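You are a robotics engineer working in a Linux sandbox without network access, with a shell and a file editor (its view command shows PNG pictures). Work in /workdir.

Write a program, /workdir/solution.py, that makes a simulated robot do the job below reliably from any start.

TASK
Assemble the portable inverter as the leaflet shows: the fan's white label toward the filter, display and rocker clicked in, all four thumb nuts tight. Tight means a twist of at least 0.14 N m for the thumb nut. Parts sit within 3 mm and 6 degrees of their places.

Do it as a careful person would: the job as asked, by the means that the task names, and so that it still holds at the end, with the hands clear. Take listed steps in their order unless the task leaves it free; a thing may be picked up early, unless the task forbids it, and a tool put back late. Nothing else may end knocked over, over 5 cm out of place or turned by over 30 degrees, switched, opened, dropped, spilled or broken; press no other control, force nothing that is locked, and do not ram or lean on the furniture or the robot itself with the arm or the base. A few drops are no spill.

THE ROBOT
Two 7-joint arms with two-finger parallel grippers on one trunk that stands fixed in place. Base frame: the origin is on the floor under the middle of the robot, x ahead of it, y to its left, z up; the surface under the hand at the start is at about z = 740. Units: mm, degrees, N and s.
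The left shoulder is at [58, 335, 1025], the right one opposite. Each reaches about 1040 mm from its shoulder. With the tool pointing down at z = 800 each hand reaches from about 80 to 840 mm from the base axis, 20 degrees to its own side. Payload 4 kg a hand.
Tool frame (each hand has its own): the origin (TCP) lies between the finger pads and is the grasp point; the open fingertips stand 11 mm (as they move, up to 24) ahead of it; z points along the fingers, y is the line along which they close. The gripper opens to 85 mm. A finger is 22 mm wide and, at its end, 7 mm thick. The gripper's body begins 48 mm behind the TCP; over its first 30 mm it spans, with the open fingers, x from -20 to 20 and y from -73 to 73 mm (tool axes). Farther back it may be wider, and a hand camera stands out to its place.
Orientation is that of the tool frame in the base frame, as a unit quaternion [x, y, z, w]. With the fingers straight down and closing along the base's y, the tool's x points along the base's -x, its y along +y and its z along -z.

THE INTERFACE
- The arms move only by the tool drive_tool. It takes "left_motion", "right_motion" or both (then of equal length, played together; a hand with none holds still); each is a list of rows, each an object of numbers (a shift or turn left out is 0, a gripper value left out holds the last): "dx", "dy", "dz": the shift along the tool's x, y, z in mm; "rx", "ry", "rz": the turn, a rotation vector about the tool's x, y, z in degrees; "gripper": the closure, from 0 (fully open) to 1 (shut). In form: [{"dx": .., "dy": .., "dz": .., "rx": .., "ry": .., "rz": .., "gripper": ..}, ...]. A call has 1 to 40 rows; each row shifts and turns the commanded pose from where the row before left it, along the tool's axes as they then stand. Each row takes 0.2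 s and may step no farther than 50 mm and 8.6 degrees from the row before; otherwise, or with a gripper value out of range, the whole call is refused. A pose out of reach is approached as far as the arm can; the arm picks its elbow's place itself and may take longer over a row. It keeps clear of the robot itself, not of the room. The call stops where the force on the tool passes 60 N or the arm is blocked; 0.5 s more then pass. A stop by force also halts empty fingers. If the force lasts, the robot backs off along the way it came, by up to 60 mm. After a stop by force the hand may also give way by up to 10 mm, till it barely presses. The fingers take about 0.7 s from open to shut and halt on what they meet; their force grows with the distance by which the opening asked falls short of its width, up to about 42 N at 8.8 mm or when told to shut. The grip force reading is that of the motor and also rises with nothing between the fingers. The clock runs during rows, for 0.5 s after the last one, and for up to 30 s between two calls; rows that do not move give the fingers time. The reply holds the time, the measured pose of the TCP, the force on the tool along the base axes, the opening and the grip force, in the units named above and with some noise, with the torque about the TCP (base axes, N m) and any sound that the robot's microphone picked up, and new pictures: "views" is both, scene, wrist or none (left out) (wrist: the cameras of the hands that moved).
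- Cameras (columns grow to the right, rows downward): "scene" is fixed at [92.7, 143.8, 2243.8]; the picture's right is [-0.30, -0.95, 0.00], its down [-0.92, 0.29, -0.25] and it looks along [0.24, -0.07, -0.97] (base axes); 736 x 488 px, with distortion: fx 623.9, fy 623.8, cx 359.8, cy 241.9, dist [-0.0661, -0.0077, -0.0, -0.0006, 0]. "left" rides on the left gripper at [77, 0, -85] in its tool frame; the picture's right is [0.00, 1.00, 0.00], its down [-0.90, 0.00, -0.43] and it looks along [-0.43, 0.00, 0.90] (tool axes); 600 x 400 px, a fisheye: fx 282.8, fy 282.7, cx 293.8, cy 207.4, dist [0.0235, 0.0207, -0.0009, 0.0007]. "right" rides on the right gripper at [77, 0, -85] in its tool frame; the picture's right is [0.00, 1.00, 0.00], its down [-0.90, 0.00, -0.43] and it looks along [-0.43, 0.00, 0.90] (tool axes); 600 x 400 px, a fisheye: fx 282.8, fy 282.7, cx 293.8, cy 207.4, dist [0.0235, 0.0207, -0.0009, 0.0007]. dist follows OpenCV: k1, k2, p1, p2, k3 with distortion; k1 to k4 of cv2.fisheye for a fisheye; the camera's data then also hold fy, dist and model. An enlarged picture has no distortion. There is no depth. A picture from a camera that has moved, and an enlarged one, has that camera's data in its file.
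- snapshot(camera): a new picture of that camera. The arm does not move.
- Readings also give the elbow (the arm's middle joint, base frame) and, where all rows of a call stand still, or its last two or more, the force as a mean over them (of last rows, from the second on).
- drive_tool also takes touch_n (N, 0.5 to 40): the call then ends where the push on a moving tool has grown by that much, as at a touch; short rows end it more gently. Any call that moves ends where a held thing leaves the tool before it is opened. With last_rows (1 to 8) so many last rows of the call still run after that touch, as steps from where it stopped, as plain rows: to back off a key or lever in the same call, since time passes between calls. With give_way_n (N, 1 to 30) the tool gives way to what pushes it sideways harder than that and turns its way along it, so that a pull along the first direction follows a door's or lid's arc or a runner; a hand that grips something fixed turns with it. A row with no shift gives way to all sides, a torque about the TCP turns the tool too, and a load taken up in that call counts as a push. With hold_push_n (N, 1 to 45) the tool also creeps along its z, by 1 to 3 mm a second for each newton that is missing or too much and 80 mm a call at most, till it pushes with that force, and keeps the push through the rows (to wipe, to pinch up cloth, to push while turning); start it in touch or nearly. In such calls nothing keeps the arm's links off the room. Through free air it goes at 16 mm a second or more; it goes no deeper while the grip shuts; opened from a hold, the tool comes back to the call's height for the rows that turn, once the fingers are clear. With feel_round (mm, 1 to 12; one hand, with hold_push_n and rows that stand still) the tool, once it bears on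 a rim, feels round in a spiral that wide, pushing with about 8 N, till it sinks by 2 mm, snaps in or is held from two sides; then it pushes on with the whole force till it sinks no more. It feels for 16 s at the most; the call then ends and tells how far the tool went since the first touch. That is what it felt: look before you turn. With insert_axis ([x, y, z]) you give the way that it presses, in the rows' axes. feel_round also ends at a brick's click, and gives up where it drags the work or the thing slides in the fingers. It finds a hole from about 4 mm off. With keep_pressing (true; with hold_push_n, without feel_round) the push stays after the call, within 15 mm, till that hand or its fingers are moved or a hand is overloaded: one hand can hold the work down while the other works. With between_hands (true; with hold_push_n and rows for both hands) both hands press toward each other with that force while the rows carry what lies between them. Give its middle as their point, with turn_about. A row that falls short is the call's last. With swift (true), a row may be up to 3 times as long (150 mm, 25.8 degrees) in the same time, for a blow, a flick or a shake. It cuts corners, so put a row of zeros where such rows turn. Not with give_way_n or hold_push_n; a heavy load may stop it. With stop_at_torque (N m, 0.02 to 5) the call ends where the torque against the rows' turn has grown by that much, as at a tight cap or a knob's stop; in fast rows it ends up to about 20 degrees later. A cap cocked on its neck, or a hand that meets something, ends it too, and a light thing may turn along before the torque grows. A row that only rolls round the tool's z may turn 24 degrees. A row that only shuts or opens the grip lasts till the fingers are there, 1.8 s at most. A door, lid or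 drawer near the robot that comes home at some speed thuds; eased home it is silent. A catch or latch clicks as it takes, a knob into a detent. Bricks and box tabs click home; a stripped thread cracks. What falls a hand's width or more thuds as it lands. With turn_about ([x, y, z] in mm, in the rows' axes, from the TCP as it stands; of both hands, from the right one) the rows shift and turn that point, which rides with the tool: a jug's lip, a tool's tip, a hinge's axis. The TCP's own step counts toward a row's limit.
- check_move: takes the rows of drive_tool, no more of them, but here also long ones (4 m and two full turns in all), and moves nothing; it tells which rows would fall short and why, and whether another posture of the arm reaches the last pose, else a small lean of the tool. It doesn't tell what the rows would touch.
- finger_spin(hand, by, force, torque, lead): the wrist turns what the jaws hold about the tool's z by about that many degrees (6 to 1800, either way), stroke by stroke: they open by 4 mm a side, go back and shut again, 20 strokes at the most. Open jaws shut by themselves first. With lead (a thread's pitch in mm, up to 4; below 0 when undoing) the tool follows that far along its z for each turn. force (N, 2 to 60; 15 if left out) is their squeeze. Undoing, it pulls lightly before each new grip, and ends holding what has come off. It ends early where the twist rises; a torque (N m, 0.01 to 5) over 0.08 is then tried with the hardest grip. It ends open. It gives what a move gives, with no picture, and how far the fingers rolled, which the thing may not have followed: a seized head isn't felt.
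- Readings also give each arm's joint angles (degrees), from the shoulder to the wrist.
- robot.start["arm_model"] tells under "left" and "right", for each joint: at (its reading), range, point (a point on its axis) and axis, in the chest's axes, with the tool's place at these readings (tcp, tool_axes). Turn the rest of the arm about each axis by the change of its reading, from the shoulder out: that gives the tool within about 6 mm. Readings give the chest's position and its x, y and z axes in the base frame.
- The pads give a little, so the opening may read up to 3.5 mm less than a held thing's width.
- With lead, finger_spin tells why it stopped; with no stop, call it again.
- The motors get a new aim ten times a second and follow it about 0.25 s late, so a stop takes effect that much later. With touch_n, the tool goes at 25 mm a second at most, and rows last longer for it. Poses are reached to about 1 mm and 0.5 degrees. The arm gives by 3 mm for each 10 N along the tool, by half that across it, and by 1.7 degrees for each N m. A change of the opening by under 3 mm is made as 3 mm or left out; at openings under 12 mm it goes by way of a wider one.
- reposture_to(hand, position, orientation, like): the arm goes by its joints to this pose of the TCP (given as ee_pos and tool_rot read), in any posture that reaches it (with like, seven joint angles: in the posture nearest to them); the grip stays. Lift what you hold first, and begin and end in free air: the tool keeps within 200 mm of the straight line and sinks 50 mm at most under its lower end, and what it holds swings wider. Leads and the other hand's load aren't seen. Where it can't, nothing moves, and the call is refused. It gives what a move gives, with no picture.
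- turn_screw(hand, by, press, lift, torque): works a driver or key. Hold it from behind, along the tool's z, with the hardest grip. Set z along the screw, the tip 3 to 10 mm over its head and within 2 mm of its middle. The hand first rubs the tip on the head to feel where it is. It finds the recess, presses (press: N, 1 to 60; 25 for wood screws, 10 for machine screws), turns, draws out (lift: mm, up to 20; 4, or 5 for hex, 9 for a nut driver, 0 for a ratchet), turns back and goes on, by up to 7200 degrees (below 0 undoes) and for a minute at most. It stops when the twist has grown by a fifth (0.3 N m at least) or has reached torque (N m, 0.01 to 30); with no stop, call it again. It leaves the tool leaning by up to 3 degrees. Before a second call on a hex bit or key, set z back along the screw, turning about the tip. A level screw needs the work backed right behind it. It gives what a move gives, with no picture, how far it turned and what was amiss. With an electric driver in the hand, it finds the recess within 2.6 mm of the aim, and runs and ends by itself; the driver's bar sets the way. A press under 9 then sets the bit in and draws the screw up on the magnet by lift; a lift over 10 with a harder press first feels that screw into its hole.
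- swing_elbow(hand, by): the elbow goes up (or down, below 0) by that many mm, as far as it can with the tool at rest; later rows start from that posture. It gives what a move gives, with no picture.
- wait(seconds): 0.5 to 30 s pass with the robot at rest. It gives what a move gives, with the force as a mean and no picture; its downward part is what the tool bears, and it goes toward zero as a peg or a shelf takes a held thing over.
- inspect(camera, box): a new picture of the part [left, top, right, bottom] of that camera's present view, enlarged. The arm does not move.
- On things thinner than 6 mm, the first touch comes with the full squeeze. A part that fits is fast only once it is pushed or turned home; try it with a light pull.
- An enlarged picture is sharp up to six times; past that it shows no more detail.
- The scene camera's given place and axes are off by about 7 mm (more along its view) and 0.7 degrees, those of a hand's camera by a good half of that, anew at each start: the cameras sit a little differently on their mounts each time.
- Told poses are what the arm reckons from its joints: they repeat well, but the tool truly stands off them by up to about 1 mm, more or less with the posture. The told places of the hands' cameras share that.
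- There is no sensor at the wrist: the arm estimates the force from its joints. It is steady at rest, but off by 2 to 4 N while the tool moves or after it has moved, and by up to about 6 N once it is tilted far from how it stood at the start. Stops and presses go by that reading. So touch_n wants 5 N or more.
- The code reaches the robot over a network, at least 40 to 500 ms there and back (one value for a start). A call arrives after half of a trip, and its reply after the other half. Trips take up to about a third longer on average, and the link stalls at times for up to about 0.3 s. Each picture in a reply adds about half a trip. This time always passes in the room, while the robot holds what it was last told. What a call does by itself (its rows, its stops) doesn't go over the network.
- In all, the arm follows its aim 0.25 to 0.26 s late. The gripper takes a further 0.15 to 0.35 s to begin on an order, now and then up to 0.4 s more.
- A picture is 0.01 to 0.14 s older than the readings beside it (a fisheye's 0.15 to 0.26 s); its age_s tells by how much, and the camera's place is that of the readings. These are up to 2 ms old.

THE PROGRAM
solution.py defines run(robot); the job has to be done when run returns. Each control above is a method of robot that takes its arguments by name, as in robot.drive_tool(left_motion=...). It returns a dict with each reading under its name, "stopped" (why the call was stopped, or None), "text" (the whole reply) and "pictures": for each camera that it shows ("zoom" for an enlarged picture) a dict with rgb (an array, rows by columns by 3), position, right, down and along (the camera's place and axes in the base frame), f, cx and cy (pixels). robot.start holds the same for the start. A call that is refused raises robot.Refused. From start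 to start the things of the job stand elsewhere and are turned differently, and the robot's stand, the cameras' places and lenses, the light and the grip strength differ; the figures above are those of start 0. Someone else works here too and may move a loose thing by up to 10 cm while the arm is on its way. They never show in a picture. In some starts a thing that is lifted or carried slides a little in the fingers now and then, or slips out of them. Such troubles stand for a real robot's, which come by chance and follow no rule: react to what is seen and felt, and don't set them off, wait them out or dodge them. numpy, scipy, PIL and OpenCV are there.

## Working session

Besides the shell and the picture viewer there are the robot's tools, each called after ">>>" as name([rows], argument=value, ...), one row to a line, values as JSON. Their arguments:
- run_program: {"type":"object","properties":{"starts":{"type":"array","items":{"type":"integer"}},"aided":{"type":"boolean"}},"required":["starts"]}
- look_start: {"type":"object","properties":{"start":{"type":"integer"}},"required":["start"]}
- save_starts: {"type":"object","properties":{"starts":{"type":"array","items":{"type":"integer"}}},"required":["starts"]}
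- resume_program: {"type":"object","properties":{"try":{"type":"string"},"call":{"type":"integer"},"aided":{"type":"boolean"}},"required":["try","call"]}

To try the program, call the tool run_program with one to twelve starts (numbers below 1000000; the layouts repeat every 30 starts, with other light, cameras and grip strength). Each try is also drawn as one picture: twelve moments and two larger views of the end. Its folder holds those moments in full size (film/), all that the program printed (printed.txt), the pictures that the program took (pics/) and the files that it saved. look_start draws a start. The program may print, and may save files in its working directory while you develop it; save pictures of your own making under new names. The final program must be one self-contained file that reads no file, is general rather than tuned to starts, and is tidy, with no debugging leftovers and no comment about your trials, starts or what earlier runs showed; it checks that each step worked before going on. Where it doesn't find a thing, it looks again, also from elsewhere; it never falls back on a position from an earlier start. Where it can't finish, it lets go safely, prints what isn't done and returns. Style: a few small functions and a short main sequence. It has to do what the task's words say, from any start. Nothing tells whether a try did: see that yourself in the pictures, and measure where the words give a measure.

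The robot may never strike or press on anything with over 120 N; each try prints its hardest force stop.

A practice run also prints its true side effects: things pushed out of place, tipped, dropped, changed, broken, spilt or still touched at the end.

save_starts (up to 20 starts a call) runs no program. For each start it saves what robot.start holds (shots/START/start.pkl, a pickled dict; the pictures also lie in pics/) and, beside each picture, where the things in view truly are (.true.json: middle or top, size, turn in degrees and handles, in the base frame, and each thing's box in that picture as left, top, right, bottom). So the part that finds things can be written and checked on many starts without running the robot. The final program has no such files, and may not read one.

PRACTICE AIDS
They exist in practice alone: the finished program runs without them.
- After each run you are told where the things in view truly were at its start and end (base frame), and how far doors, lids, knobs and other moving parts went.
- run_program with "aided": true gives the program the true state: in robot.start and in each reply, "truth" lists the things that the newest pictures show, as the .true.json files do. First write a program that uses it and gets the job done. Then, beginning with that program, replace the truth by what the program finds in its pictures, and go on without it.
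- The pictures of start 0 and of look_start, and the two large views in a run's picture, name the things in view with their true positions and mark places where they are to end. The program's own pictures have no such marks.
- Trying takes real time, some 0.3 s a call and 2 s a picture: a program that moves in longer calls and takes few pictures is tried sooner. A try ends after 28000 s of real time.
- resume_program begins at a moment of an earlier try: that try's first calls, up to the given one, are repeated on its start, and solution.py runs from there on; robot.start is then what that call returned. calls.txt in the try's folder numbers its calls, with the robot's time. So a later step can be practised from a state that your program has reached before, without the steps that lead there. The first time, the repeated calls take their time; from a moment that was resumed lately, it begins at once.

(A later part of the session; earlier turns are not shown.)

```bash
cd /workdir && cat src/a_*.py src/b_*.py
```

```text
"""Assembles the portable inverter. Units: mm, degrees, N; poses are 4x4 matrices."""
import contextlib
import copy
import functools
import itertools
import math
from dataclasses import dataclass

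import cv2
import numpy as np
from scipy import ndimage, optimize
from scipy.spatial.transform import Rotation

TABLE_Z = 740.0
SIDES = (1, -1)


class Trouble(Exception):
    """A step did not work out."""


# ---------------------------------------------------------------- geometry

def shift(x=0.0, y=0.0, z=0.0):
    pose = np.eye(4)
    pose[:3, 3] = x, y, z
    return pose


def turn(x=0.0, y=0.0, z=0.0):
    """The pose of a rotation vector."""
    pose = np.eye(4)
    pose[:3, :3] = cv2.Rodrigues(np.radians([x, y, z]))[0]
    return pose


def inverse(pose):
    return np.linalg.inv(pose)


def apply(pose, points):
    return np.asarray(points, float) @ pose[:3, :3].T + pose[:3, 3]


def unit(vectors):
    return vectors / (np.linalg.norm(vectors, axis=-1, keepdims=True) + 1e-12)


def span(half, middle=0.0):
    return middle - half, middle + half


def rotation_of(pose):
    return Rotation.from_matrix(pose[:3, :3]).as_rotvec(degrees=True)


def heading(vector):
    return math.degrees(math.atan2(vector[1], vector[0]))


def arccos(value):
    return math.degrees(math.acos(min(1.0, max(-1.0, value))))


def apart(a, b):
    """Distance and angle between two poses."""
    return np.linalg.norm(a[:3, 3] - b[:3, 3]), arccos((np.sum(a[:3, :3] * b[:3, :3]) - 1) / 2)


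class Shape:
    """A thing in its own frame: coloured boxes, the lines that a camera sees, and where to grip it."""

    def __init__(self, spacing=3.0, colour=""):
        self.spacing, self.colour = spacing, colour
        self.boxes, self.colours = np.zeros((0, 2, 3)), []
        self.marks = np.zeros((0, 10))  # point, direction, normal of a flat figure, radius of a rod
        self.pinches = []
        self.symmetries = [np.eye(4)]
        self.rests = [np.eye(4)]  # the ways it can lie on the table

    def line(self, start, end, radius=0.0, normal=(0, 0, 0)):
        start, end = np.array(start, float), np.array(end, float)
        count = max(1, round(2.2 * np.sqrt(np.linalg.norm(end - start) / self.spacing)))
        marks = [[*(start + (end - start) * (i + 0.8) / (count + 0.6)), *unit(end - start), *normal, radius]
                 for i in range(count)]
        self.marks = np.vstack([self.marks, marks])

    def outline(self, corners):
        for start, end in zip(corners, corners[1:] + corners[:1]):
            self.line(start, end)

    def frame(self, xs, ys, zs):
        """The edges of a box, or of a rectangle or line where ranges are single numbers."""
        corners = list(itertools.product(*map(np.atleast_1d, (xs, ys, zs))))
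        normal = (np.ptp(corners, 0) == 0) * (len(corners) == 4)
        for start, end in itertools.combinations(corners, 2):
            if np.count_nonzero(np.subtract(start, end)) == 1:
                self.line(start, end, normal=normal)

    def ring(self, centre, radius, axis=2):
        u, v = np.delete(np.eye(3), axis, 0)
        angles = np.linspace(0, 2 * np.pi, round(10 * np.sqrt(radius / self.spacing)), endpoint=False)
        marks = [[*(centre + radius * (c * u + s * v)), *(c * v - s * u), *np.eye(3)[axis], 0]
                 for c, s in zip(np.cos(angles), np.sin(angles))]
        self.marks = np.vstack([self.marks, marks])

    def solid(self, xs, ys, zs, colour=None):
        self.boxes = np.vstack([self.boxes, [np.sort([xs, ys, zs]).T]])
        self.colours = self.colours + [self.colour if colour is None else colour]
        self.corners = np.array([corner for box in self.boxes for corner in itertools.product(*box.T)])
        self.middle = (self.corners.min(0) + self.corners.max(0)) / 2
        self.radius = np.linalg.norm(self.corners - self.middle, axis=1).max()

    def box(self, xs, ys, zs, colour=None):
        self.solid(xs, ys, zs, colour)
        self.frame(xs, ys, zs)

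    def rod(self, start, end, radius, colour=None):
        self.line(start, end, radius)
        self.line(start, end, -radius)
        pad = 0.8 * radius * np.equal(start, end)
        self.solid(*zip(np.minimum(start, end) - pad, np.maximum(start, end) + pad), colour)

    def joined(self, other, pose):
        """A copy that also has the other shape's boxes, at a pose square to its axes."""
        whole = copy.copy(self)
        for box, colour in zip(other.boxes, other.colours):
            whole.solid(*apply(pose, box).T, colour)
        return whole

    def lying(self, rest, x=0.0, y=0.0, yaw=0.0):
        """Its pose on the table, with its middle over a point."""
        pose = rest @ shift(*-self.middle)
        return shift(x, y, TABLE_Z - apply(pose, self.corners)[:, 2].min()) @ turn(z=yaw) @ pose


def entries(starts, ends, boxes, margin=0.0):
    """At what share of its length each ray enters each box grown by the margin; inf if never."""
    starts = np.reshape(starts, (-1, 1, 3))
    rays = np.reshape(ends, (-1, 1, 3)) - starts + 1e-9
    low, high = (boxes[:, 0] - margin - starts) / rays, (boxes[:, 1] + margin - starts) / rays
    enter, leave = np.minimum(low, high).max(2), np.maximum(low, high).min(2)
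    return np.where((enter < leave) & (leave > 0), enter, np.inf)


def hidden(points, eye, pose, shape, margin):
    """Which points have the shape between them and the eye."""
    off_ray = np.linalg.norm(np.cross(unit(points - eye), apply(pose, shape.middle) - eye), axis=1)
    near, back = off_ray < shape.radius + 1, inverse(pose)
    near[near] = (entries(apply(back, points[near]), apply(back, eye), shape.boxes, margin) < 1).any(1)
    return near


def gap(pose, shape, others, enough=40.0):
    """The least clearance, up to enough, between a shape and other (pose, shape) pairs."""
    least, back = enough, inverse(pose)
    for other_pose, other in others:
        relative = back @ other_pose
        if math.dist(apply(relative, other.middle), shape.middle) - shape.radius - other.radius > least:
            continue
        turned = relative[:3, :3].T
        axes = np.vstack([np.eye(3), turned, np.cross(np.eye(3)[:, None], turned).reshape(9, 3)])
        axes = unit(axes[np.abs(axes).max(1) > 1e-3]).T
        between = np.abs((shape.boxes.mean(1) @ axes)[:, None] - apply(relative, other.boxes.mean(1)) @ axes)
        widths = (np.ptp(shape.boxes, 1) @ np.abs(axes))[:, None] + np.ptp(other.boxes, 1) @ np.abs(turned @ axes)
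        least = min(least, (between - widths / 2).max(2).min())
    return least


# ---------------------------------------------------------------- the parts and the hand

STUD_X, STUD_Y = 119.38, 49.66
FLOOR_Z = 5.7  # top of the chassis' base plate
HALF_TURN = [np.eye(4), turn(z=180)]


@dataclass
class Pinch:
    """Pads close along an axis on a point, and their tips pass that point by the depth."""
    point: tuple
    axis: int
    width: float
    depth: float
    cost: float = 0.0
    skew: float = 0.0  # of the axis, about y


def stud_shape():
    """What shows of a stud above the cover."""
    shape = Shape(0.3)
    shape.rod((0, 0, 1), (0, 0, 6), 2.47)
    shape.ring((0, 0, 8), 1.4)
    return shape


def chassis_shape():
    shape = Shape(3)
    shape.box(span(131), span(55.76), (2.44, FLOOR_Z), "pale")
    shape.solid(span(128), span(53), (0, 2.44))
    for a, b in itertools.product(SIDES, SIDES):
        post = a * 112.34, a * 126.44
        shape.box(post, (b * 45.16, b * 53.17), (FLOOR_Z, 80))
        shape.solid(post, (b * 46, b * 52.46), (80, 82))
        shape.frame(post, (b * 46, b * 52.46), 82)
        for outer, inner, top in ((114.33, 117.85, 116.45), (124.43, 120.93, 122.32)):
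            shape.solid((a * outer, a * inner), (b * 40.62, b * 45.16), (FLOOR_Z, 82))
            shape.frame((a * outer, a * top), (b * 40.62, b * 45.16), 82)
            shape.frame(a * outer, b * 40.62, (FLOOR_Z, 76))
        shape.rod((a * STUD_X, b * STUD_Y, 82), (a * STUD_X, b * STUD_Y, 91), 2.47)
        shape.ring((a * STUD_X, b * STUD_Y, 92), 1.4)
        shape.pinches.append(Pinch((a * STUD_X, b * 49, 74), 0, 14.1, 10))
        peg = a * 60.19 - 8.03, b * 36.62
        shape.rod((*peg, FLOOR_Z), (*peg, 10.6), 2.47)
        shape.ring((*peg, 12.63), 1.21)
    shape.frame((83.51, 117.15), span(32.85), (FLOOR_Z, 19.7))
    shape.frame((85.82, 106.84), span(30.61), FLOOR_Z)
    shape.frame((85.05, 107.49), span(31.3), 19.7)
    for xs in ((83.51, 85.4), (107.2, 109.6), (115.3, 117.15)):
        shape.solid(xs, span(32.85), (FLOOR_Z, 19.7), "dark")
    for b in SIDES:
        shape.solid((83.51, 117.15), (b * 31, b * 32.85), (FLOOR_Z, 19.7), "dark")
    return shape


def rail_shape():
    shape = Shape(1.5, "pale")
    shape.box(span(88.2), span(8.1), (0, 7.78))
    shape.solid(span(88.2), (2.56, 8.1), (0, 13))
    shape.solid(span(88.2), (4.49, 8.1), (0, 17.75))
    shape.frame(span(88.2), (4.49, 8.1), 17.75)
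    shape.frame(span(84.6), 2.56, 7.78)
    for a in SIDES:
        shape.frame(span(2.83, a * 60.17), span(2.83, -2.53), 7.78)
        shape.solid((a * 84.6, a * 88.2), span(8.1), (0, 13))
        shape.solid((a * 86.41, a * 88.2), span(8.1), (0, 17.75))
        shape.frame((a * 86.41, a * 88.2), (-8.1, 2.56), 17.75)
        shape.frame(a * 88.2, span(8.1), (7.78, 17.75))
    shape.pinches = [Pinch((x, 0, 6), 1, 16.2, 4, abs(x) / 8) for x in (0, 25, -25, 50, -50)]
    shape.rests += [turn(x=-90), turn(x=135)]
    return shape


def fan_shape():
    shape = Shape(2.5, "dark")
    corner = [(30, 20.1), (28.1, 27.6), (27.6, 28.1), (20.1, 30)]
    for x in (10, 6.46, -6.46, -10):
        shape.outline([apply(shift(z=30) @ turn(x=angle), (x, y, z)) for angle in (0, 90, 180, 270) for y, z in corner])
    for a, (y, z) in itertools.product(SIDES, corner[::3] + corner[1:2]):
        shape.solid((a * 6.46, a * 10), span(y), span(z, 30))
    shape.solid(span(9), span(27), span(27, 30))
    shape.solid((9, 10.4), span(7), span(7, 30), "label")
    shape.solid((-9, -10.1), span(7), span(7, 30), "black")
    shape.ring((10.5, 0, 30), 10.6, 0)
    for a, b in itertools.product(SIDES, SIDES):
        shape.ring((-10, 25 * a, 30 + 25 * b), 1.74, 0)
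    shape.pinches = [Pinch((0, 0, 52), 0, 20, 8), Pinch((-1, 0, 42), 1, 60, 8, 2)]
    shape.rests += [turn(y=90), turn(y=-90)]
    return shape


def filter_shape():
    shape = Shape(2, "dull")
    shape.box(span(1.9), span(30), (0, 60))
    for a in SIDES:
        shape.frame(a * 1.9, span(26), span(26, 30))
        for bar in (-9, 9):
            shape.frame(a * 1.9, span(0.9, bar), span(26, 30))
            shape.frame(a * 1.9, span(26), span(0.9, 30 + bar))
    shape.pinches = [Pinch((0, 0, 56), 0, 3.8, 3), Pinch((0, 0, 25), 1, 60, 1, 2)]
    shape.symmetries = HALF_TURN
    shape.rests = [turn(y=90)]
    return shape


def board_shape():
    shape = Shape(2)
    shape.box(span(84), span(41), (2.53, 4.13), "green")
    shape.solid(span(78), span(30), (0, 2.53))
    shape.box((0.58, 44.48), (-4.07, 10.05), (12, 47.8), "yellow")
    shape.solid((6, 39), (-11, 17), (4, 38))
    shape.box((-10.93, 55.04), (-41.04, -19.26), (28.1, 48), "pale")
    shape.solid((-10.93, 55.04), (-24, -19.26), (4, 28.1))
    shape.box((-78.74, -54.29), (-14.35, -4.68), (5, 25.2), "red")
    shape.solid((-80, -60), (-3, 31), (4, 39))
    for x, y, top, radius in ((-4, 31.06, 39.1, 6.8), (65.7, 17.5, 30, 5.9), (67.2, 0, 30, 5.9)):
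        shape.ring((x, y, top), radius)
        shape.rod((x, y, 5), (x, y, top), radius + 1)
    shape.pinches = [Pinch((14, -15.5, 44), 1, 51.1, 4.5)]
    return shape


def plate_shape():
    shape = Shape(1.5, "dark")
    shape.box(span(1.25), span(44.6), (0, 75.8))
    for y in (0, 22, -22):
        shape.pinches += [Pinch((0, y, 69), 0, 2.5, 7, abs(y) / 4), Pinch((0, y, 37.9), 2, 75.8, 4, 1 + abs(y) / 20)]
    shape.pinches += [Pinch((0, b * 38, 34), 0, 2.5, 6, 1) for b in SIDES] + [Pinch((0, 0, 6), 0, 2.5, 6, 1)]
    return shape


def outlet_shape():
    shape = plate_shape()
    shape.box((-4.9, -1.25), span(22.9), (14, 58.4), "label")
    shape.box((1.25, 10.6), span(18.44), (19.2, 55.3))
    for y, z in ((0, 44.7), (9.55, 32.6), (-9.55, 32.6)):
        shape.ring((-4.9, y, z), 2.6, 0)
    shape.rests = [turn(y=90), turn(y=-90)]
    return shape


def louvre_shape():
    shape = plate_shape()
    for b, colour in ((1, "dark"), (-1, "red")):
        shape.rod((1.25, b * 22.08, 62.3), (19.3, b * 22.08, 62.3), 7.08, colour)
        shape.ring((19.36, b * 22.08, 62.3), 5.6, 0)
    shape.spacing = 12
    for a, slit in itertools.product(SIDES, range(8)):
        shape.frame(a * 1.25, span(28), span(1.24, 8.39 + 5.42 * slit))
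    shape.pinches += [Pinch((12.5, 0, 62.3), 1, 58.3, 7)]
    shape.pinches += [Pinch((12.5, b * 22.08, 62.3), axis, 14.1, 7, 3) for b in SIDES for axis in (1, 2)]
    shape.pinches += [Pinch((0, y, 37.9), 2, 73.5, 14, 4 + abs(y) / 20, 16 * a) for a in SIDES for y in (0, 22, -22)]
    shape.rests = [turn(y=-90), turn(y=74)]
    shape.rests += [turn(y=lean) @ turn(x=roll) for lean in (-40, 0, 40) for roll in (0, 90, 180, 270)]
    return shape


def cover_shape():
    shape = Shape(1.5, "blue")
    for xs, ys in (((-131.3, -100.58), span(14)), ((-59.93, 70.41), span(14)), ((90, 131.3), span(14)),
                   (span(131.3), (13.31, 55.9)), (span(131.3), (-13.31, -55.9))):
        shape.solid(xs, ys, (75.44, 77.44))
    shape.frame(span(131.3), span(55.9), 77.44)
    shape.frame((-100.58, -59.93), span(13.31), 77.44)
    shape.frame((70.41, 90), span(13.31), 77.44)
    for b in SIDES:
        shape.box(span(131.3), (b * 53.93, b * 55.9), (0, 77.4))
        shape.box((b * 36.9, b * 47.5), span(6.8), (77.44, 98), "dark")
        for a in SIDES:
            shape.frame(span(3.13, a * 119.33), span(3.13, b * 49.63), 77.44)
    shape.box(span(47.7), span(7.8), (98, 108), "dark")
    shape.pinches = [Pinch((0, 0, 103), 1, 15.6, 11)]
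    return shape


def module_shape(bezel, body, face, top, bezel_colour, colour):
    """The display or the rocker: a body under a bezel, with a coloured face."""
    shape = Shape(0.7, bezel_colour)
    shape.box(span(bezel), span(15.9), (11.2, 18.95))
    shape.box(span(body), span(13), (2, 11.2), "shade")
    shape.solid(span(body - 1), span(12), (0, 2))
    shape.solid(span(face[0]), span(face[1]), (18, top), colour)
    shape.frame(span(face[0]), span(face[1]), (19.1, top) if top > 20 else top)
    shape.pinches = [Pinch((0, 0, 15), 1, 31.8, 2.3), Pinch((0, 0, 15), 0, 2 * bezel, 2.3)]
    shape.symmetries = HALF_TURN
    shape.rests += [turn(x=180), turn(x=78), turn(y=78)]
    return shape


def nut_shape():
    shape = Shape(0.4, "pale")
    for x, y in ((10.3, 4), (7.8, 7.8), (4, 10.3)):
        shape.solid(span(x), span(y), (3, 12.9))
    shape.solid(span(5), span(5), (0, 3))
    shape.solid(span(1.3), span(1.3), (0, 13), "shade")
    shape.ring((0, 0, 13), 10.25)
    shape.ring((0, 0, 13), 2.82)
    shape.line((0, 0, 4), (0, 0, 11), 11.06)
    shape.line((0, 0, 4), (0, 0, 11), -11.06)
    shape.pinches = [Pinch((0, 0, 8), 1, 22, 5)]
    shape.symmetries = [turn(z=yaw) for yaw in range(0, 360, 30)]
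    shape.rests += [turn(x=90)]
    return shape


def stand_shape():
    shape = Shape(4)
    shape.box(span(80.1), span(55.9), (0, 7), "grey")
    for a, b in itertools.product(SIDES, SIDES):
        shape.box(span(7, a * 55.1), (b * 46, b * 53.1), (7, 37))
        for c in SIDES:
            shape.solid((a * 55.1 + c * 1.6, a * 55.1 + c * 5), (b * 40.56, b * 46), (7, 37))
    shape.box(span(5.38), span(33.8), (7, 20.9))
    return shape


def tip_z(opening):
    """How far the fingertips stand ahead of the TCP."""
    return math.sqrt(57.5 ** 2 - (opening / 2 - 5.6) ** 2) - 33.2


@functools.cache
def finger_shape(opening):
    shape, inner, tip = Shape(0.5), opening / 2, tip_z(opening)
    for b in SIDES:
        shape.solid(span(11), (b * inner, b * (inner + 7.2)), (tip - 37.5, tip))
        shape.solid(span(7.5), (b * inner, b * (inner + 14)), (tip - 38, tip - 6))
        shape.solid(span(20), (b * inner, b * (inner + 33)), (tip - 58, tip - 37))
    shape.solid(span(20), span(max(50, inner + 31)), (-95, tip - 58))
    shape.solid(span(20), span(69), (-100, -52))
    return shape


@functools.cache
def hand_shape(opening):
    """Fingers, body, cameras and wrist, the latter with some room around them."""
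    shape = copy.copy(finger_shape(opening))
    shape.solid(span(41), span(41), (-150, -58))
    shape.solid((-57, 70), span(20), (-120, -74))
    shape.solid((60, 106), span(21), (-116, -70))
    shape.solid((-48, 87), span(52), (-200, -130))
    shape.solid(span(50), span(50), (-360, -150))
    return shape


def pad_shape():
    """The lines that a hand's camera sees on its own open fingers."""
    shape = Shape(1.5)
    for b in SIDES:
        shape.solid(span(11), (b * 42.75, b * 49.4), (-26.45, 5))
        shape.frame(-11, b * 42.75, (-18, 5))
        for y in (42.75, 44.35, 49.4):
            shape.frame(11, b * y, (-26.45, 5))
    shape.spacing = 0.3
    for b in SIDES:
        shape.frame(11, (b * 44.35, b * 49.4), -26.45)
        shape.frame(10, (b * 43.25, b * 48.9), 9.1)
    return shape
```

```bash
cd /workdir && cat src/c_*.py src/d_*.py
```

```text
# ---------------------------------------------------------------- fitting shapes to pictures

def camera_pose(picture):
    pose = np.eye(4)
    pose[:3] = np.stack([picture[key] for key in ("right", "down", "along", "position")], 1)
    return pose


def sample(image, pixels, outside=0):
    flat = np.asarray(pixels, np.float32).reshape(-1, 2)
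    padded = np.pad(flat, ((0, 1024 - len(flat) % 1024), (0, 0))).reshape(-1, 1024, 2)
    values = cv2.remap(image, padded, None, cv2.INTER_LINEAR, borderValue=outside)
    return values.reshape(-1, *image.shape[2:])[:len(flat)].reshape(pixels.shape[:-1] + image.shape[2:])


class View:
    """An enlarged picture, with its camera's pose and the tints that the table has in it."""

    def __init__(self, picture, pose, table_tint=None):
        self.focal, self.centre = picture["f"], np.array([picture["cx"], picture["cy"]])
        self.pose, self.table_tint = pose, table_tint
        self.image = cv2.GaussianBlur(np.asarray(picture["rgb"], np.float32), (0, 0), 0.7)
        slopes = np.linalg.norm(self.image[::4, 2:] - self.image[::4, :-2], axis=2) / 2
        self.grain = max(1.5, 2.2 * float(np.percentile(slopes, 40)))
        self.open = np.pad(np.ones_like(self.image[4:-4, 4:-4, 0]), 4)

    def block(self, pose, shape):
        """Marks what the shape hides as out of sight."""
        for corners in apply(pose, shape.corners).reshape(-1, 8, 3):
            if ((corners - self.eye) @ self.pose[:3, 2]).min() > 1:
                cv2.fillConvexPoly(self.open, cv2.convexHull(self.project(corners).astype(np.int32)), 0)

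    @property
    def eye(self):
        return self.pose[:3, 3]

    def tints(self):
        """Brightness, red against blue, and green against both, as logarithms."""
        mix = np.float32([[1 / 3, 1 / 3, 1 / 3], [1, 0, -1], [-0.5, 1, -0.5]])
        return np.log(cv2.GaussianBlur(self.image, (0, 0), 0.8) + 6) @ mix.T

    def distances(self):
        """For eight directions, quarter pixels to the nearest edge that runs that way."""
        dx, dy = cv2.Sobel(self.image, -1, 1, 0), cv2.Sobel(self.image, -1, 0, 1)
        edges = cv2.Canny(dx.astype(np.int16), dy.astype(np.int16), 7 * self.grain, 12 * self.grain, L2gradient=True) > 0
        doubled = np.angle(np.sum((dy[edges] - 1j * dx[edges]) ** 2, axis=1))
        maps = np.ones((8, *edges.shape), np.uint8)
        for sector, blank in enumerate(maps):
            blank[edges] = np.cos(doubled - sector * np.pi / 4) < 0.77
            blank[:] = np.minimum(4 * cv2.distanceTransform(blank, cv2.DIST_L2, 3), 255)
        return maps

    def project(self, points):
        local = (points - self.eye) @ self.pose[:3, :3]
        return self.centre + self.focal * local[..., :2] / np.maximum(local[..., 2:], 1)

    def sees(self, points, others=()):
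        seen = sample(self.open, self.project(points)) > 0.99
        for pose, shape in others:
            seen[seen] = ~hidden(points[seen], self.eye, pose, shape, 0.5)
        return seen


def marks_from(view, shape, pose):
    """Places and directions of the shape's marks, round outlines as this view has them."""
    points, ways = apply(pose, shape.marks[:, :3]), shape.marks[:, 3:6] @ pose[:3, :3].T
    return points + shape.marks[:, 9:] * unit(np.cross(ways, points - view.eye)), ways


def visible_marks(view, shape, pose, others=()):
    points, ways = marks_from(view, shape, pose)
    sights, normals = unit(points - view.eye), shape.marks[:, 6:9] @ pose[:3, :3].T
    end_on = np.abs((sights * ways).sum(1)) > 0.97
    edge_on = np.abs((sights * normals).sum(1)) < 0.25 * normals.any(1)
    seen = view.sees(points, others) & ~end_on & ~edge_on
    seen[seen] = ~hidden(points[seen], view.eye, pose, shape, -0.05)
    return seen


def scan_across(view, points, ways, reach):
    """Slope of the picture across each mark, and pixels across it per mm that it moves."""
    pixels = view.project(points)
    along = unit(view.project(points + 0.1 * ways) - pixels)
    across = along[:, ::-1] * [-1, 1]
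    grid = pixels[:, None] + np.arange(-reach - 1, reach + 2)[:, None] * across[:, None]
    limit = np.array(view.image.shape[1::-1]) - 1
    colours = sum(sample(view.image, np.clip(grid + k * along[:, None], 0, limit)) for k in (-3, -1, 1, 3)) / 4
    slopes = np.linalg.norm(colours[:, 2:] - colours[:, :-2], axis=2) / (2 * view.grain)
    gains = np.stack([((view.project(points + 0.1 * axis) - pixels) * across).sum(1) / 0.1 for axis in np.eye(3)], 1)
    return slopes, gains


def scan(views, shape, pose, pivot, reach, others):
    """Slopes across all marks in sight, and how the six freedoms of the pivot move the marks."""
    slopes, gains = [], []
    for view in views:
        points, ways = marks_from(view, shape, pose)
        seen = visible_marks(view, shape, pose, others)
        slope, gain = scan_across(view, points[seen], ways[seen], reach)
        gain, levers = gain @ pivot[:3, :3], apply(inverse(pivot), points[seen])
        slopes.append(slope)
        gains.append(np.hstack([gain, np.radians(np.cross(levers, gain))]))
    return np.vstack(slopes), np.vstack(gains)


def nearest_edges(slopes, spread):
    """For each mark, the offset in pixels of the likeliest edge and how clear that edge is."""
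    left, middle, right = slopes[:, :-2], slopes[:, 1:-1], slopes[:, 2:]
    clear = np.where((middle >= left) & (middle > right), middle ** 2 / (1 + middle ** 2), 0)
    offsets = np.arange(middle.shape[1]) - middle.shape[1] // 2 + np.clip(
        (right - left) / (2 * np.maximum(2 * middle - left - right, 1e-6)), -0.5, 0.5)
    best = (clear * middle ** 0.25 * np.exp(-0.5 * (offsets / spread) ** 2)).argmax(1)
    rows = np.arange(len(best))
    return offsets[rows, best], clear[rows, best]


def moved(pose, pivot, step):
    return pivot @ shift(*step[:3]) @ turn(*step[3:]) @ inverse(pivot) @ pose


def middle_of(shape, pose):
    return shift(*apply(pose, shape.middle))


@dataclass
class Fit:
    pose: np.ndarray
    support: float  # share of the marks in sight that lie on an edge of the picture


def refine(views, shape, pose, spans, others, pivot, step):
    """Draws the shape from that step onto the nearest edges, and weakly back to the pose."""
    loose = np.flatnonzero(spans)
    pull = np.diag((3 / np.take(spans, loose)) ** 2)
    for spread in (4, 3, 2, 1.5, 1, 1):
        slopes, gains = scan(views, shape, moved(pose, pivot, step), pivot @ shift(*step[:3]), int(2 * spread) + 2, others)
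        if len(slopes) < 12:
            return Fit(pose, 0.0)
        offsets, clear = nearest_edges(slopes, spread)
        gains, change = gains[:, loose], np.zeros(len(loose))
        for _ in range(4):
            weighted = gains.T * clear ** 2 / (1 + ((offsets - gains @ change) / (0.7 * spread)) ** 2) ** 2
            change = np.linalg.solve(weighted @ gains + pull + 0.3 * np.eye(len(loose)), weighted @ offsets - pull @ step[loose])
        step = step + change @ np.eye(6)[loose]
    hits = clear * np.exp(-0.5 * ((offsets - gains @ change) / 1.2) ** 2)
    return Fit(moved(pose, pivot, step), float(hits.sum() / (len(hits) + 5)))


def edge_distances(view, points, ways):
    """For marks at many poses, the pixels to the nearest edge that runs their way."""
    pixels = view.project(points)
    along = view.project(points + ways) - pixels
    sector = np.rint(np.arctan2(along[..., 1], along[..., 0]) * (8 / np.pi)).astype(int) % 8
    column, row = np.clip(pixels + 0.5, 0, np.array(view.open.shape[::-1]) - 1).astype(int).transpose(2, 0, 1)
    return view.distances[sector, row, column] / np.float32(4)


def snap(views, shape, pose, spans, others, pivot):
    """The step within the spans that puts most marks on edges."""
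    random, sights = np.random.default_rng(0), []
    for view in views:
        chosen = random.permutation(np.flatnonzero(visible_marks(view, shape, pose, others)))[:180 // len(views)]
        points, ways = marks_from(view, shape, pose)
        sights.append((view, apply(inverse(pivot), points[chosen]), ways[chosen] @ pivot[:3, :3]))
    reach = max(view.focal / math.dist(view.eye, pivot[:3, 3]) for view in views) * (
        max(spans[:3]) + math.radians(max(spans[3:])) * shape.radius / 2)
    slides = np.hstack([pose[:3, :3].T @ pivot[:3, :3], np.zeros((3, 3))]) * spans  # long edges leave these ways loose
    steps = random.uniform(-1, 1, (2500, 6)) * spans
    steps[0] = 0
    for blur in np.geomspace(max(reach / 7, 2), 1.2, 7):
        turns = Rotation.from_rotvec(-steps[:, 3:], degrees=True).as_matrix() @ pivot[:3, :3].T
        distances = np.hstack([edge_distances(view, points @ turns + apply(pivot, steps[:, None, :3]), ways @ turns)
                               for view, points, ways in sights])
        best = steps[np.argsort(-np.sum(1 / (1 + distances / blur), axis=1), kind="stable")[:30]]
        nudged = np.repeat(best, 20, 0) + random.normal(size=(600, 6)) * spans * 0.7 * blur / reach
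        slid = best[random.integers(5, size=150)] + random.uniform(-1, 1, (150, 1)) * np.tile(slides, (50, 1))
        steps = np.clip(np.vstack([best, nudged, slid]), -np.array(spans), spans)
    return steps[0]


def fit(views, shape, pose, spans, others=(), pivot=None):
    """Finds the shape within spans of shifts along and turns about a pivot's axes, or its middle's."""
    task = views, shape, pose, spans, others, middle_of(shape, pose) if pivot is None else pivot
    near, far = refine(*task, np.zeros(6)), refine(*task, snap(*task))
    return far if far.support > near.support + 0.015 else near


def flat(mm, degrees):
    return mm, mm, 0, 0, 0, degrees


def free(mm, degrees):
    return mm, mm, mm, degrees, degrees, degrees


def mount_error(pad_views, tool, views, shape, guess):
    """How a hand's camera is off its told place, judged by the pads and by a thing on the table."""
    def freed(some_views, some_shape, pose):
        return refine(some_views, some_shape, pose, free(99, 99), (), middle_of(some_shape, pose), np.zeros(6))

    def pose_of(values):
        return shift(*values[:3]) @ turn(*values[3:6])

    def miss(view, error, marks, true_pose, seen_pose):
        told_pose = view.pose @ inverse(view.pose @ error) @ true_pose
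        return (view.project(apply(told_pose, marks)) - view.project(apply(seen_pose, marks))).ravel() / view.focal

    def misses(values):
        error, pose = pose_of(values), guess @ shift(*values[6:8]) @ turn(z=values[8])
        return np.hstack([miss(pad_views[0], error, pads.marks[:, :3], tool, seen_pads.pose) / 2,
                          *(miss(view, error, shape.marks[::8, :3], pose, found.pose) for view, found in zip(views, seen))])

    pads, pads_pose = pad_shape(), tool
    for mm in (13, 6, 3):
        pads_pose = fit(pad_views, pads, pads_pose, (mm, mm, 13, 0, 0, 1.5)).pose
    seen_pads = freed(pad_views, pads, pads_pose)
    seen = [freed([view], shape, fit([view], shape, guess, (20, 20, 10, 0, 0, 3)).pose) for view in views]
    result = optimize.least_squares(misses, np.zeros(9))
    mount_error.info=[round(f.support,2) for f in [seen_pads,*seen]],np.round(result.fun.std()*1000,2)  #DEV
    if min(found.support for found in [seen_pads, *seen]) < 0.25 or result.fun.std() > 0.002:
        raise Trouble("the camera's place is not clear")
    return pose_of(result.x)


# ---------------------------------------------------------------- finding things

ANY = (-9, 9)
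NEUTRAL = ((-0.5, -0.12), (-0.12, 0.01))
COLOURS = {  # ranges of the three tints, less those of the table
    "table": ((-0.75, 0.45), (-0.09, 0.13), (-0.045, 0.045)),
    "pale": ((-0.55, 9), (-0.5, -0.1), (-0.12, 0.0)),
    "grey": ((-0.55, 0.3), (-0.5, -0.22), (-0.12, 0.0)),
    "dull": ((-9, 0.15), *NEUTRAL),
    "dark": ((-9, -0.35), (-0.55, -0.05), (-0.14, 0.04)),
    "shade": ((-9, -0.15), ANY, ANY),
    "black": ((-9, -0.7), ANY, ANY),
    "label": ((-0.6, 9), ANY, ANY),
    "blue": (ANY, (-9, -0.6), ANY),
    "mint": ((-0.4, 9), (-0.36, -0.12), (-0.015, 0.16)),
    "green": (ANY, (-0.9, 0.0), (0.04, 9)),
    "yellow": (ANY, (0.25, 9), (0.08, 9)),
    "red": (ANY, (0.0, 9), (-9, -0.16)),
}
CELL = 3.0
GRID = np.stack(np.meshgrid(np.arange(200, 1000, CELL), np.arange(-720, 780, CELL), indexing="ij"), -1)


def looks(view, colour, pixels):
    """From 0 to 1, how well these pixels match a colour."""
    tints = sample(view.tints, pixels) - view.table_tint
    low, high = np.float32(COLOURS[colour]).T
    inside = np.clip(0.5 + np.minimum(tints - low, high - tints) / np.float32([0.25, 0.06, 0.03]), 0, 1)
    return inside[..., 0] * inside[..., 1] * inside[..., 2]


def table_tint(views):
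    """The tints of the bare table, the commonest warm colour in the views."""
    tints = np.vstack([view.tints[::5, ::5].reshape(-1, 3) for view in views])
    tints = tints[(tints[:, 0] > 4) & (np.abs(tints[:, 1] - 0.25) < 0.45) & (np.abs(tints[:, 2]) < 0.15)]
    warm = tints[:, 1] > np.percentile(tints[:, 1], 85) - 0.07
    return np.median(tints[warm], axis=0)


def first_hits(shape, pose, starts, ends):
    """For rays that meet the shape: which rays, where, and on what colour."""
    shares = entries(apply(inverse(pose), starts), apply(inverse(pose), ends), shape.boxes)
    hit = np.isfinite(shares.min(1))
    points = (starts + (ends - starts) * np.where(hit, shares.min(1), 0)[:, None])[hit]
    return hit, points, np.array(shape.colours)[shares.argmin(1)[hit]]


def likeness(views, shape, pose, others=()):
    """From 0 to 1, how well the views show the shape's colours at this pose."""
    steps = np.linspace(-shape.radius, shape.radius, 36)
    fan_out = np.stack(np.meshgrid(steps, steps), -1).reshape(-1, 2)
    matches = {}
    for view in views:
        ends = apply(pose, shape.middle) + fan_out @ view.pose[:3, :2].T
        _, points, colours = first_hits(shape, pose, view.eye, ends)
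        seen = view.sees(points, others)
        for colour in set(colours[seen]) - {""}:
            matches.setdefault(colour, []).extend(looks(view, colour, view.project(points[seen & (colours == colour)])))
    weights = [min(len(values), 15) * len(values) ** 0.25 for values in matches.values()]
    logs = [math.log(0.05 + 0.95 * np.mean(values)) for values in matches.values()]
    return math.exp(np.average(logs, weights=weights)) if matches else 0.0


def top_pattern(shape, rest):
    """Weighted (point, colour) samples of a lying shape and the table round it, as seen from above."""
    steps, pitch = np.linspace(-shape.radius - 9, shape.radius + 9, 90, retstep=True)
    plane = np.stack(np.meshgrid(steps, steps, TABLE_Z), -1).reshape(-1, 3)
    hit, points, colours = first_hits(shape, shape.lying(rest), plane + (0, 0, 300), plane)
    outside = ndimage.distance_transform_edt(~hit.reshape(90, 90)).ravel() * pitch
    groups = {colour: points[colours == colour] for colour in sorted(set(colours) - {""})}
    shares = {colour: len(group) ** 0.3 for colour, group in groups.items()}
    groups["table"], shares["table"] = plane[(outside > 4) & (outside < 9)], 0.7 * sum(shares.values())
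    pattern = []
    for colour, group in groups.items():
        chosen = np.random.default_rng(0).permutation(group)[:30]
        pattern += [(point, colour, shares[colour] / sum(shares.values()) / len(chosen)) for point in chosen]
    return pattern


class Survey:
    """Views of the table, laid out as maps of how much each cell looks like a colour at a height."""

    def __init__(self, views):
        self.views = views
        self.bare = self.layer("table", TABLE_Z)[0]

    def layer(self, colour, z):
        """The best and the mean match over the views that show each cell."""
        points = np.dstack([GRID, np.full(GRID.shape[:2], z)])
        best, total, count = np.zeros((3, *GRID.shape[:2]), np.float32)
        for view in self.views:
            pixels = view.project(points)
            seen = sample(view.open, pixels)
            match = seen * looks(view, colour, pixels)
            best, total, count = np.maximum(best, match), total + match, count + seen
        return best, total / np.maximum(count, 1)

    def guesses(self, shape, rest, taken, barred, count=5):
        """The likeliest poses for the shape lying that way, outside the cells that are taken or barred."""
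        border = int(shape.radius * 1.5 / CELL) + 6

        @functools.cache
        def layer(colour, z):
            match = self.bare if colour == "table" else sum(self.layer(colour, z)) / 2 * (1 - 0.7 * self.bare)
            return np.pad(np.where(taken, np.float32(0.6 * (colour == "table")), match * ~barred), border)

        pattern, (rows, columns) = top_pattern(shape, rest), self.bare.shape
        scores, yaws = np.zeros((2, rows, columns), np.float32)
        for yaw in np.linspace(0, 360, 4 * int(4 + shape.radius / 9), endpoint=False):
            score, turned = np.zeros_like(scores), turn(z=yaw)
            for point, colour, weight in pattern:
                i, j = np.rint(apply(turned, point)[:2] / CELL).astype(int) + border
                score += np.float32(weight) * layer(colour, 8 * round(point[2] / 8))[i:i + rows, j:j + columns]
            yaws[score > scores] = yaw
            scores = np.maximum(scores, score)
        scores[ndimage.maximum_filter(barred, 5)] = 0
        for _ in range(count):
            peak = np.unravel_index(scores.argmax(), scores.shape)
            if scores[peak] > 0.5:
                yield shape.lying(rest, *GRID[peak], yaws[peak])
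            scores[np.linalg.norm(GRID - GRID[peak], axis=2) < 20] = 0


def on_open_table(views, shape, pose, others):
    """From 0 to 1, how much of what is seen just round the shape is bare table."""
    centre, size, angle = cv2.minAreaRect(np.float32(apply(pose, shape.corners)[:, :2]))
    outline = np.insert(cv2.boxPoints((centre, np.add(size, 14).tolist(), angle)), 2, TABLE_Z, axis=1)
    points = np.linspace(outline, np.roll(outline, 1, 0), 10, endpoint=False).reshape(-1, 3)
    matches = [looks(view, "table", view.project(points[view.sees(points, [*others, (pose, shape)])])) for view in views]
    return np.mean(np.hstack([*matches, np.ones(8)]))


def best_views(views, shape, pose, count=3):
    """The views that show most of the shape, the nearer ones first."""
    corners = apply(pose, shape.corners)
    merits = [view.sees(corners).mean() ** 2 / math.dist(view.eye, corners.mean(0)) for view in views]
    return [views[i] for i in np.argsort(merits)[::-1][:count] if merits[i] > 0] or views[:1]


def recognise(views, shape, pose, spans, others=()):
    """Fits the shape near a pose, either way round; the support also counts the colours on and round it."""
    views, fits = best_views(views, shape, pose), []
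    for yaw in (0, 180) if len(shape.symmetries) == 1 else (0,):
        found = fit(views, shape, moved(pose, middle_of(shape, pose), (0, 0, 0, 0, 0, yaw)), spans, others)
        setting = min(1.0, 0.25 + on_open_table(views, shape, found.pose, others))
        fits.append(Fit(found.pose, found.support * likeness(views, shape, found.pose, others) * setting))
    return max(fits, key=lambda found: found.support)


def footprint(pairs, grown=0):
    """The cells under these (pose, shape) pairs."""
    cells = np.zeros(GRID.shape[:2], np.uint8)
    for pose, shape in pairs:
        corners = (apply(pose, shape.corners)[:, :2] - GRID[0, 0]) / CELL
        cv2.fillConvexPoly(cells, cv2.convexHull(np.rint(corners[:, ::-1]).astype(np.int32)), 1)
    return ndimage.maximum_filter(cells, 2 * round(grown / CELL) + 1) > 0
```

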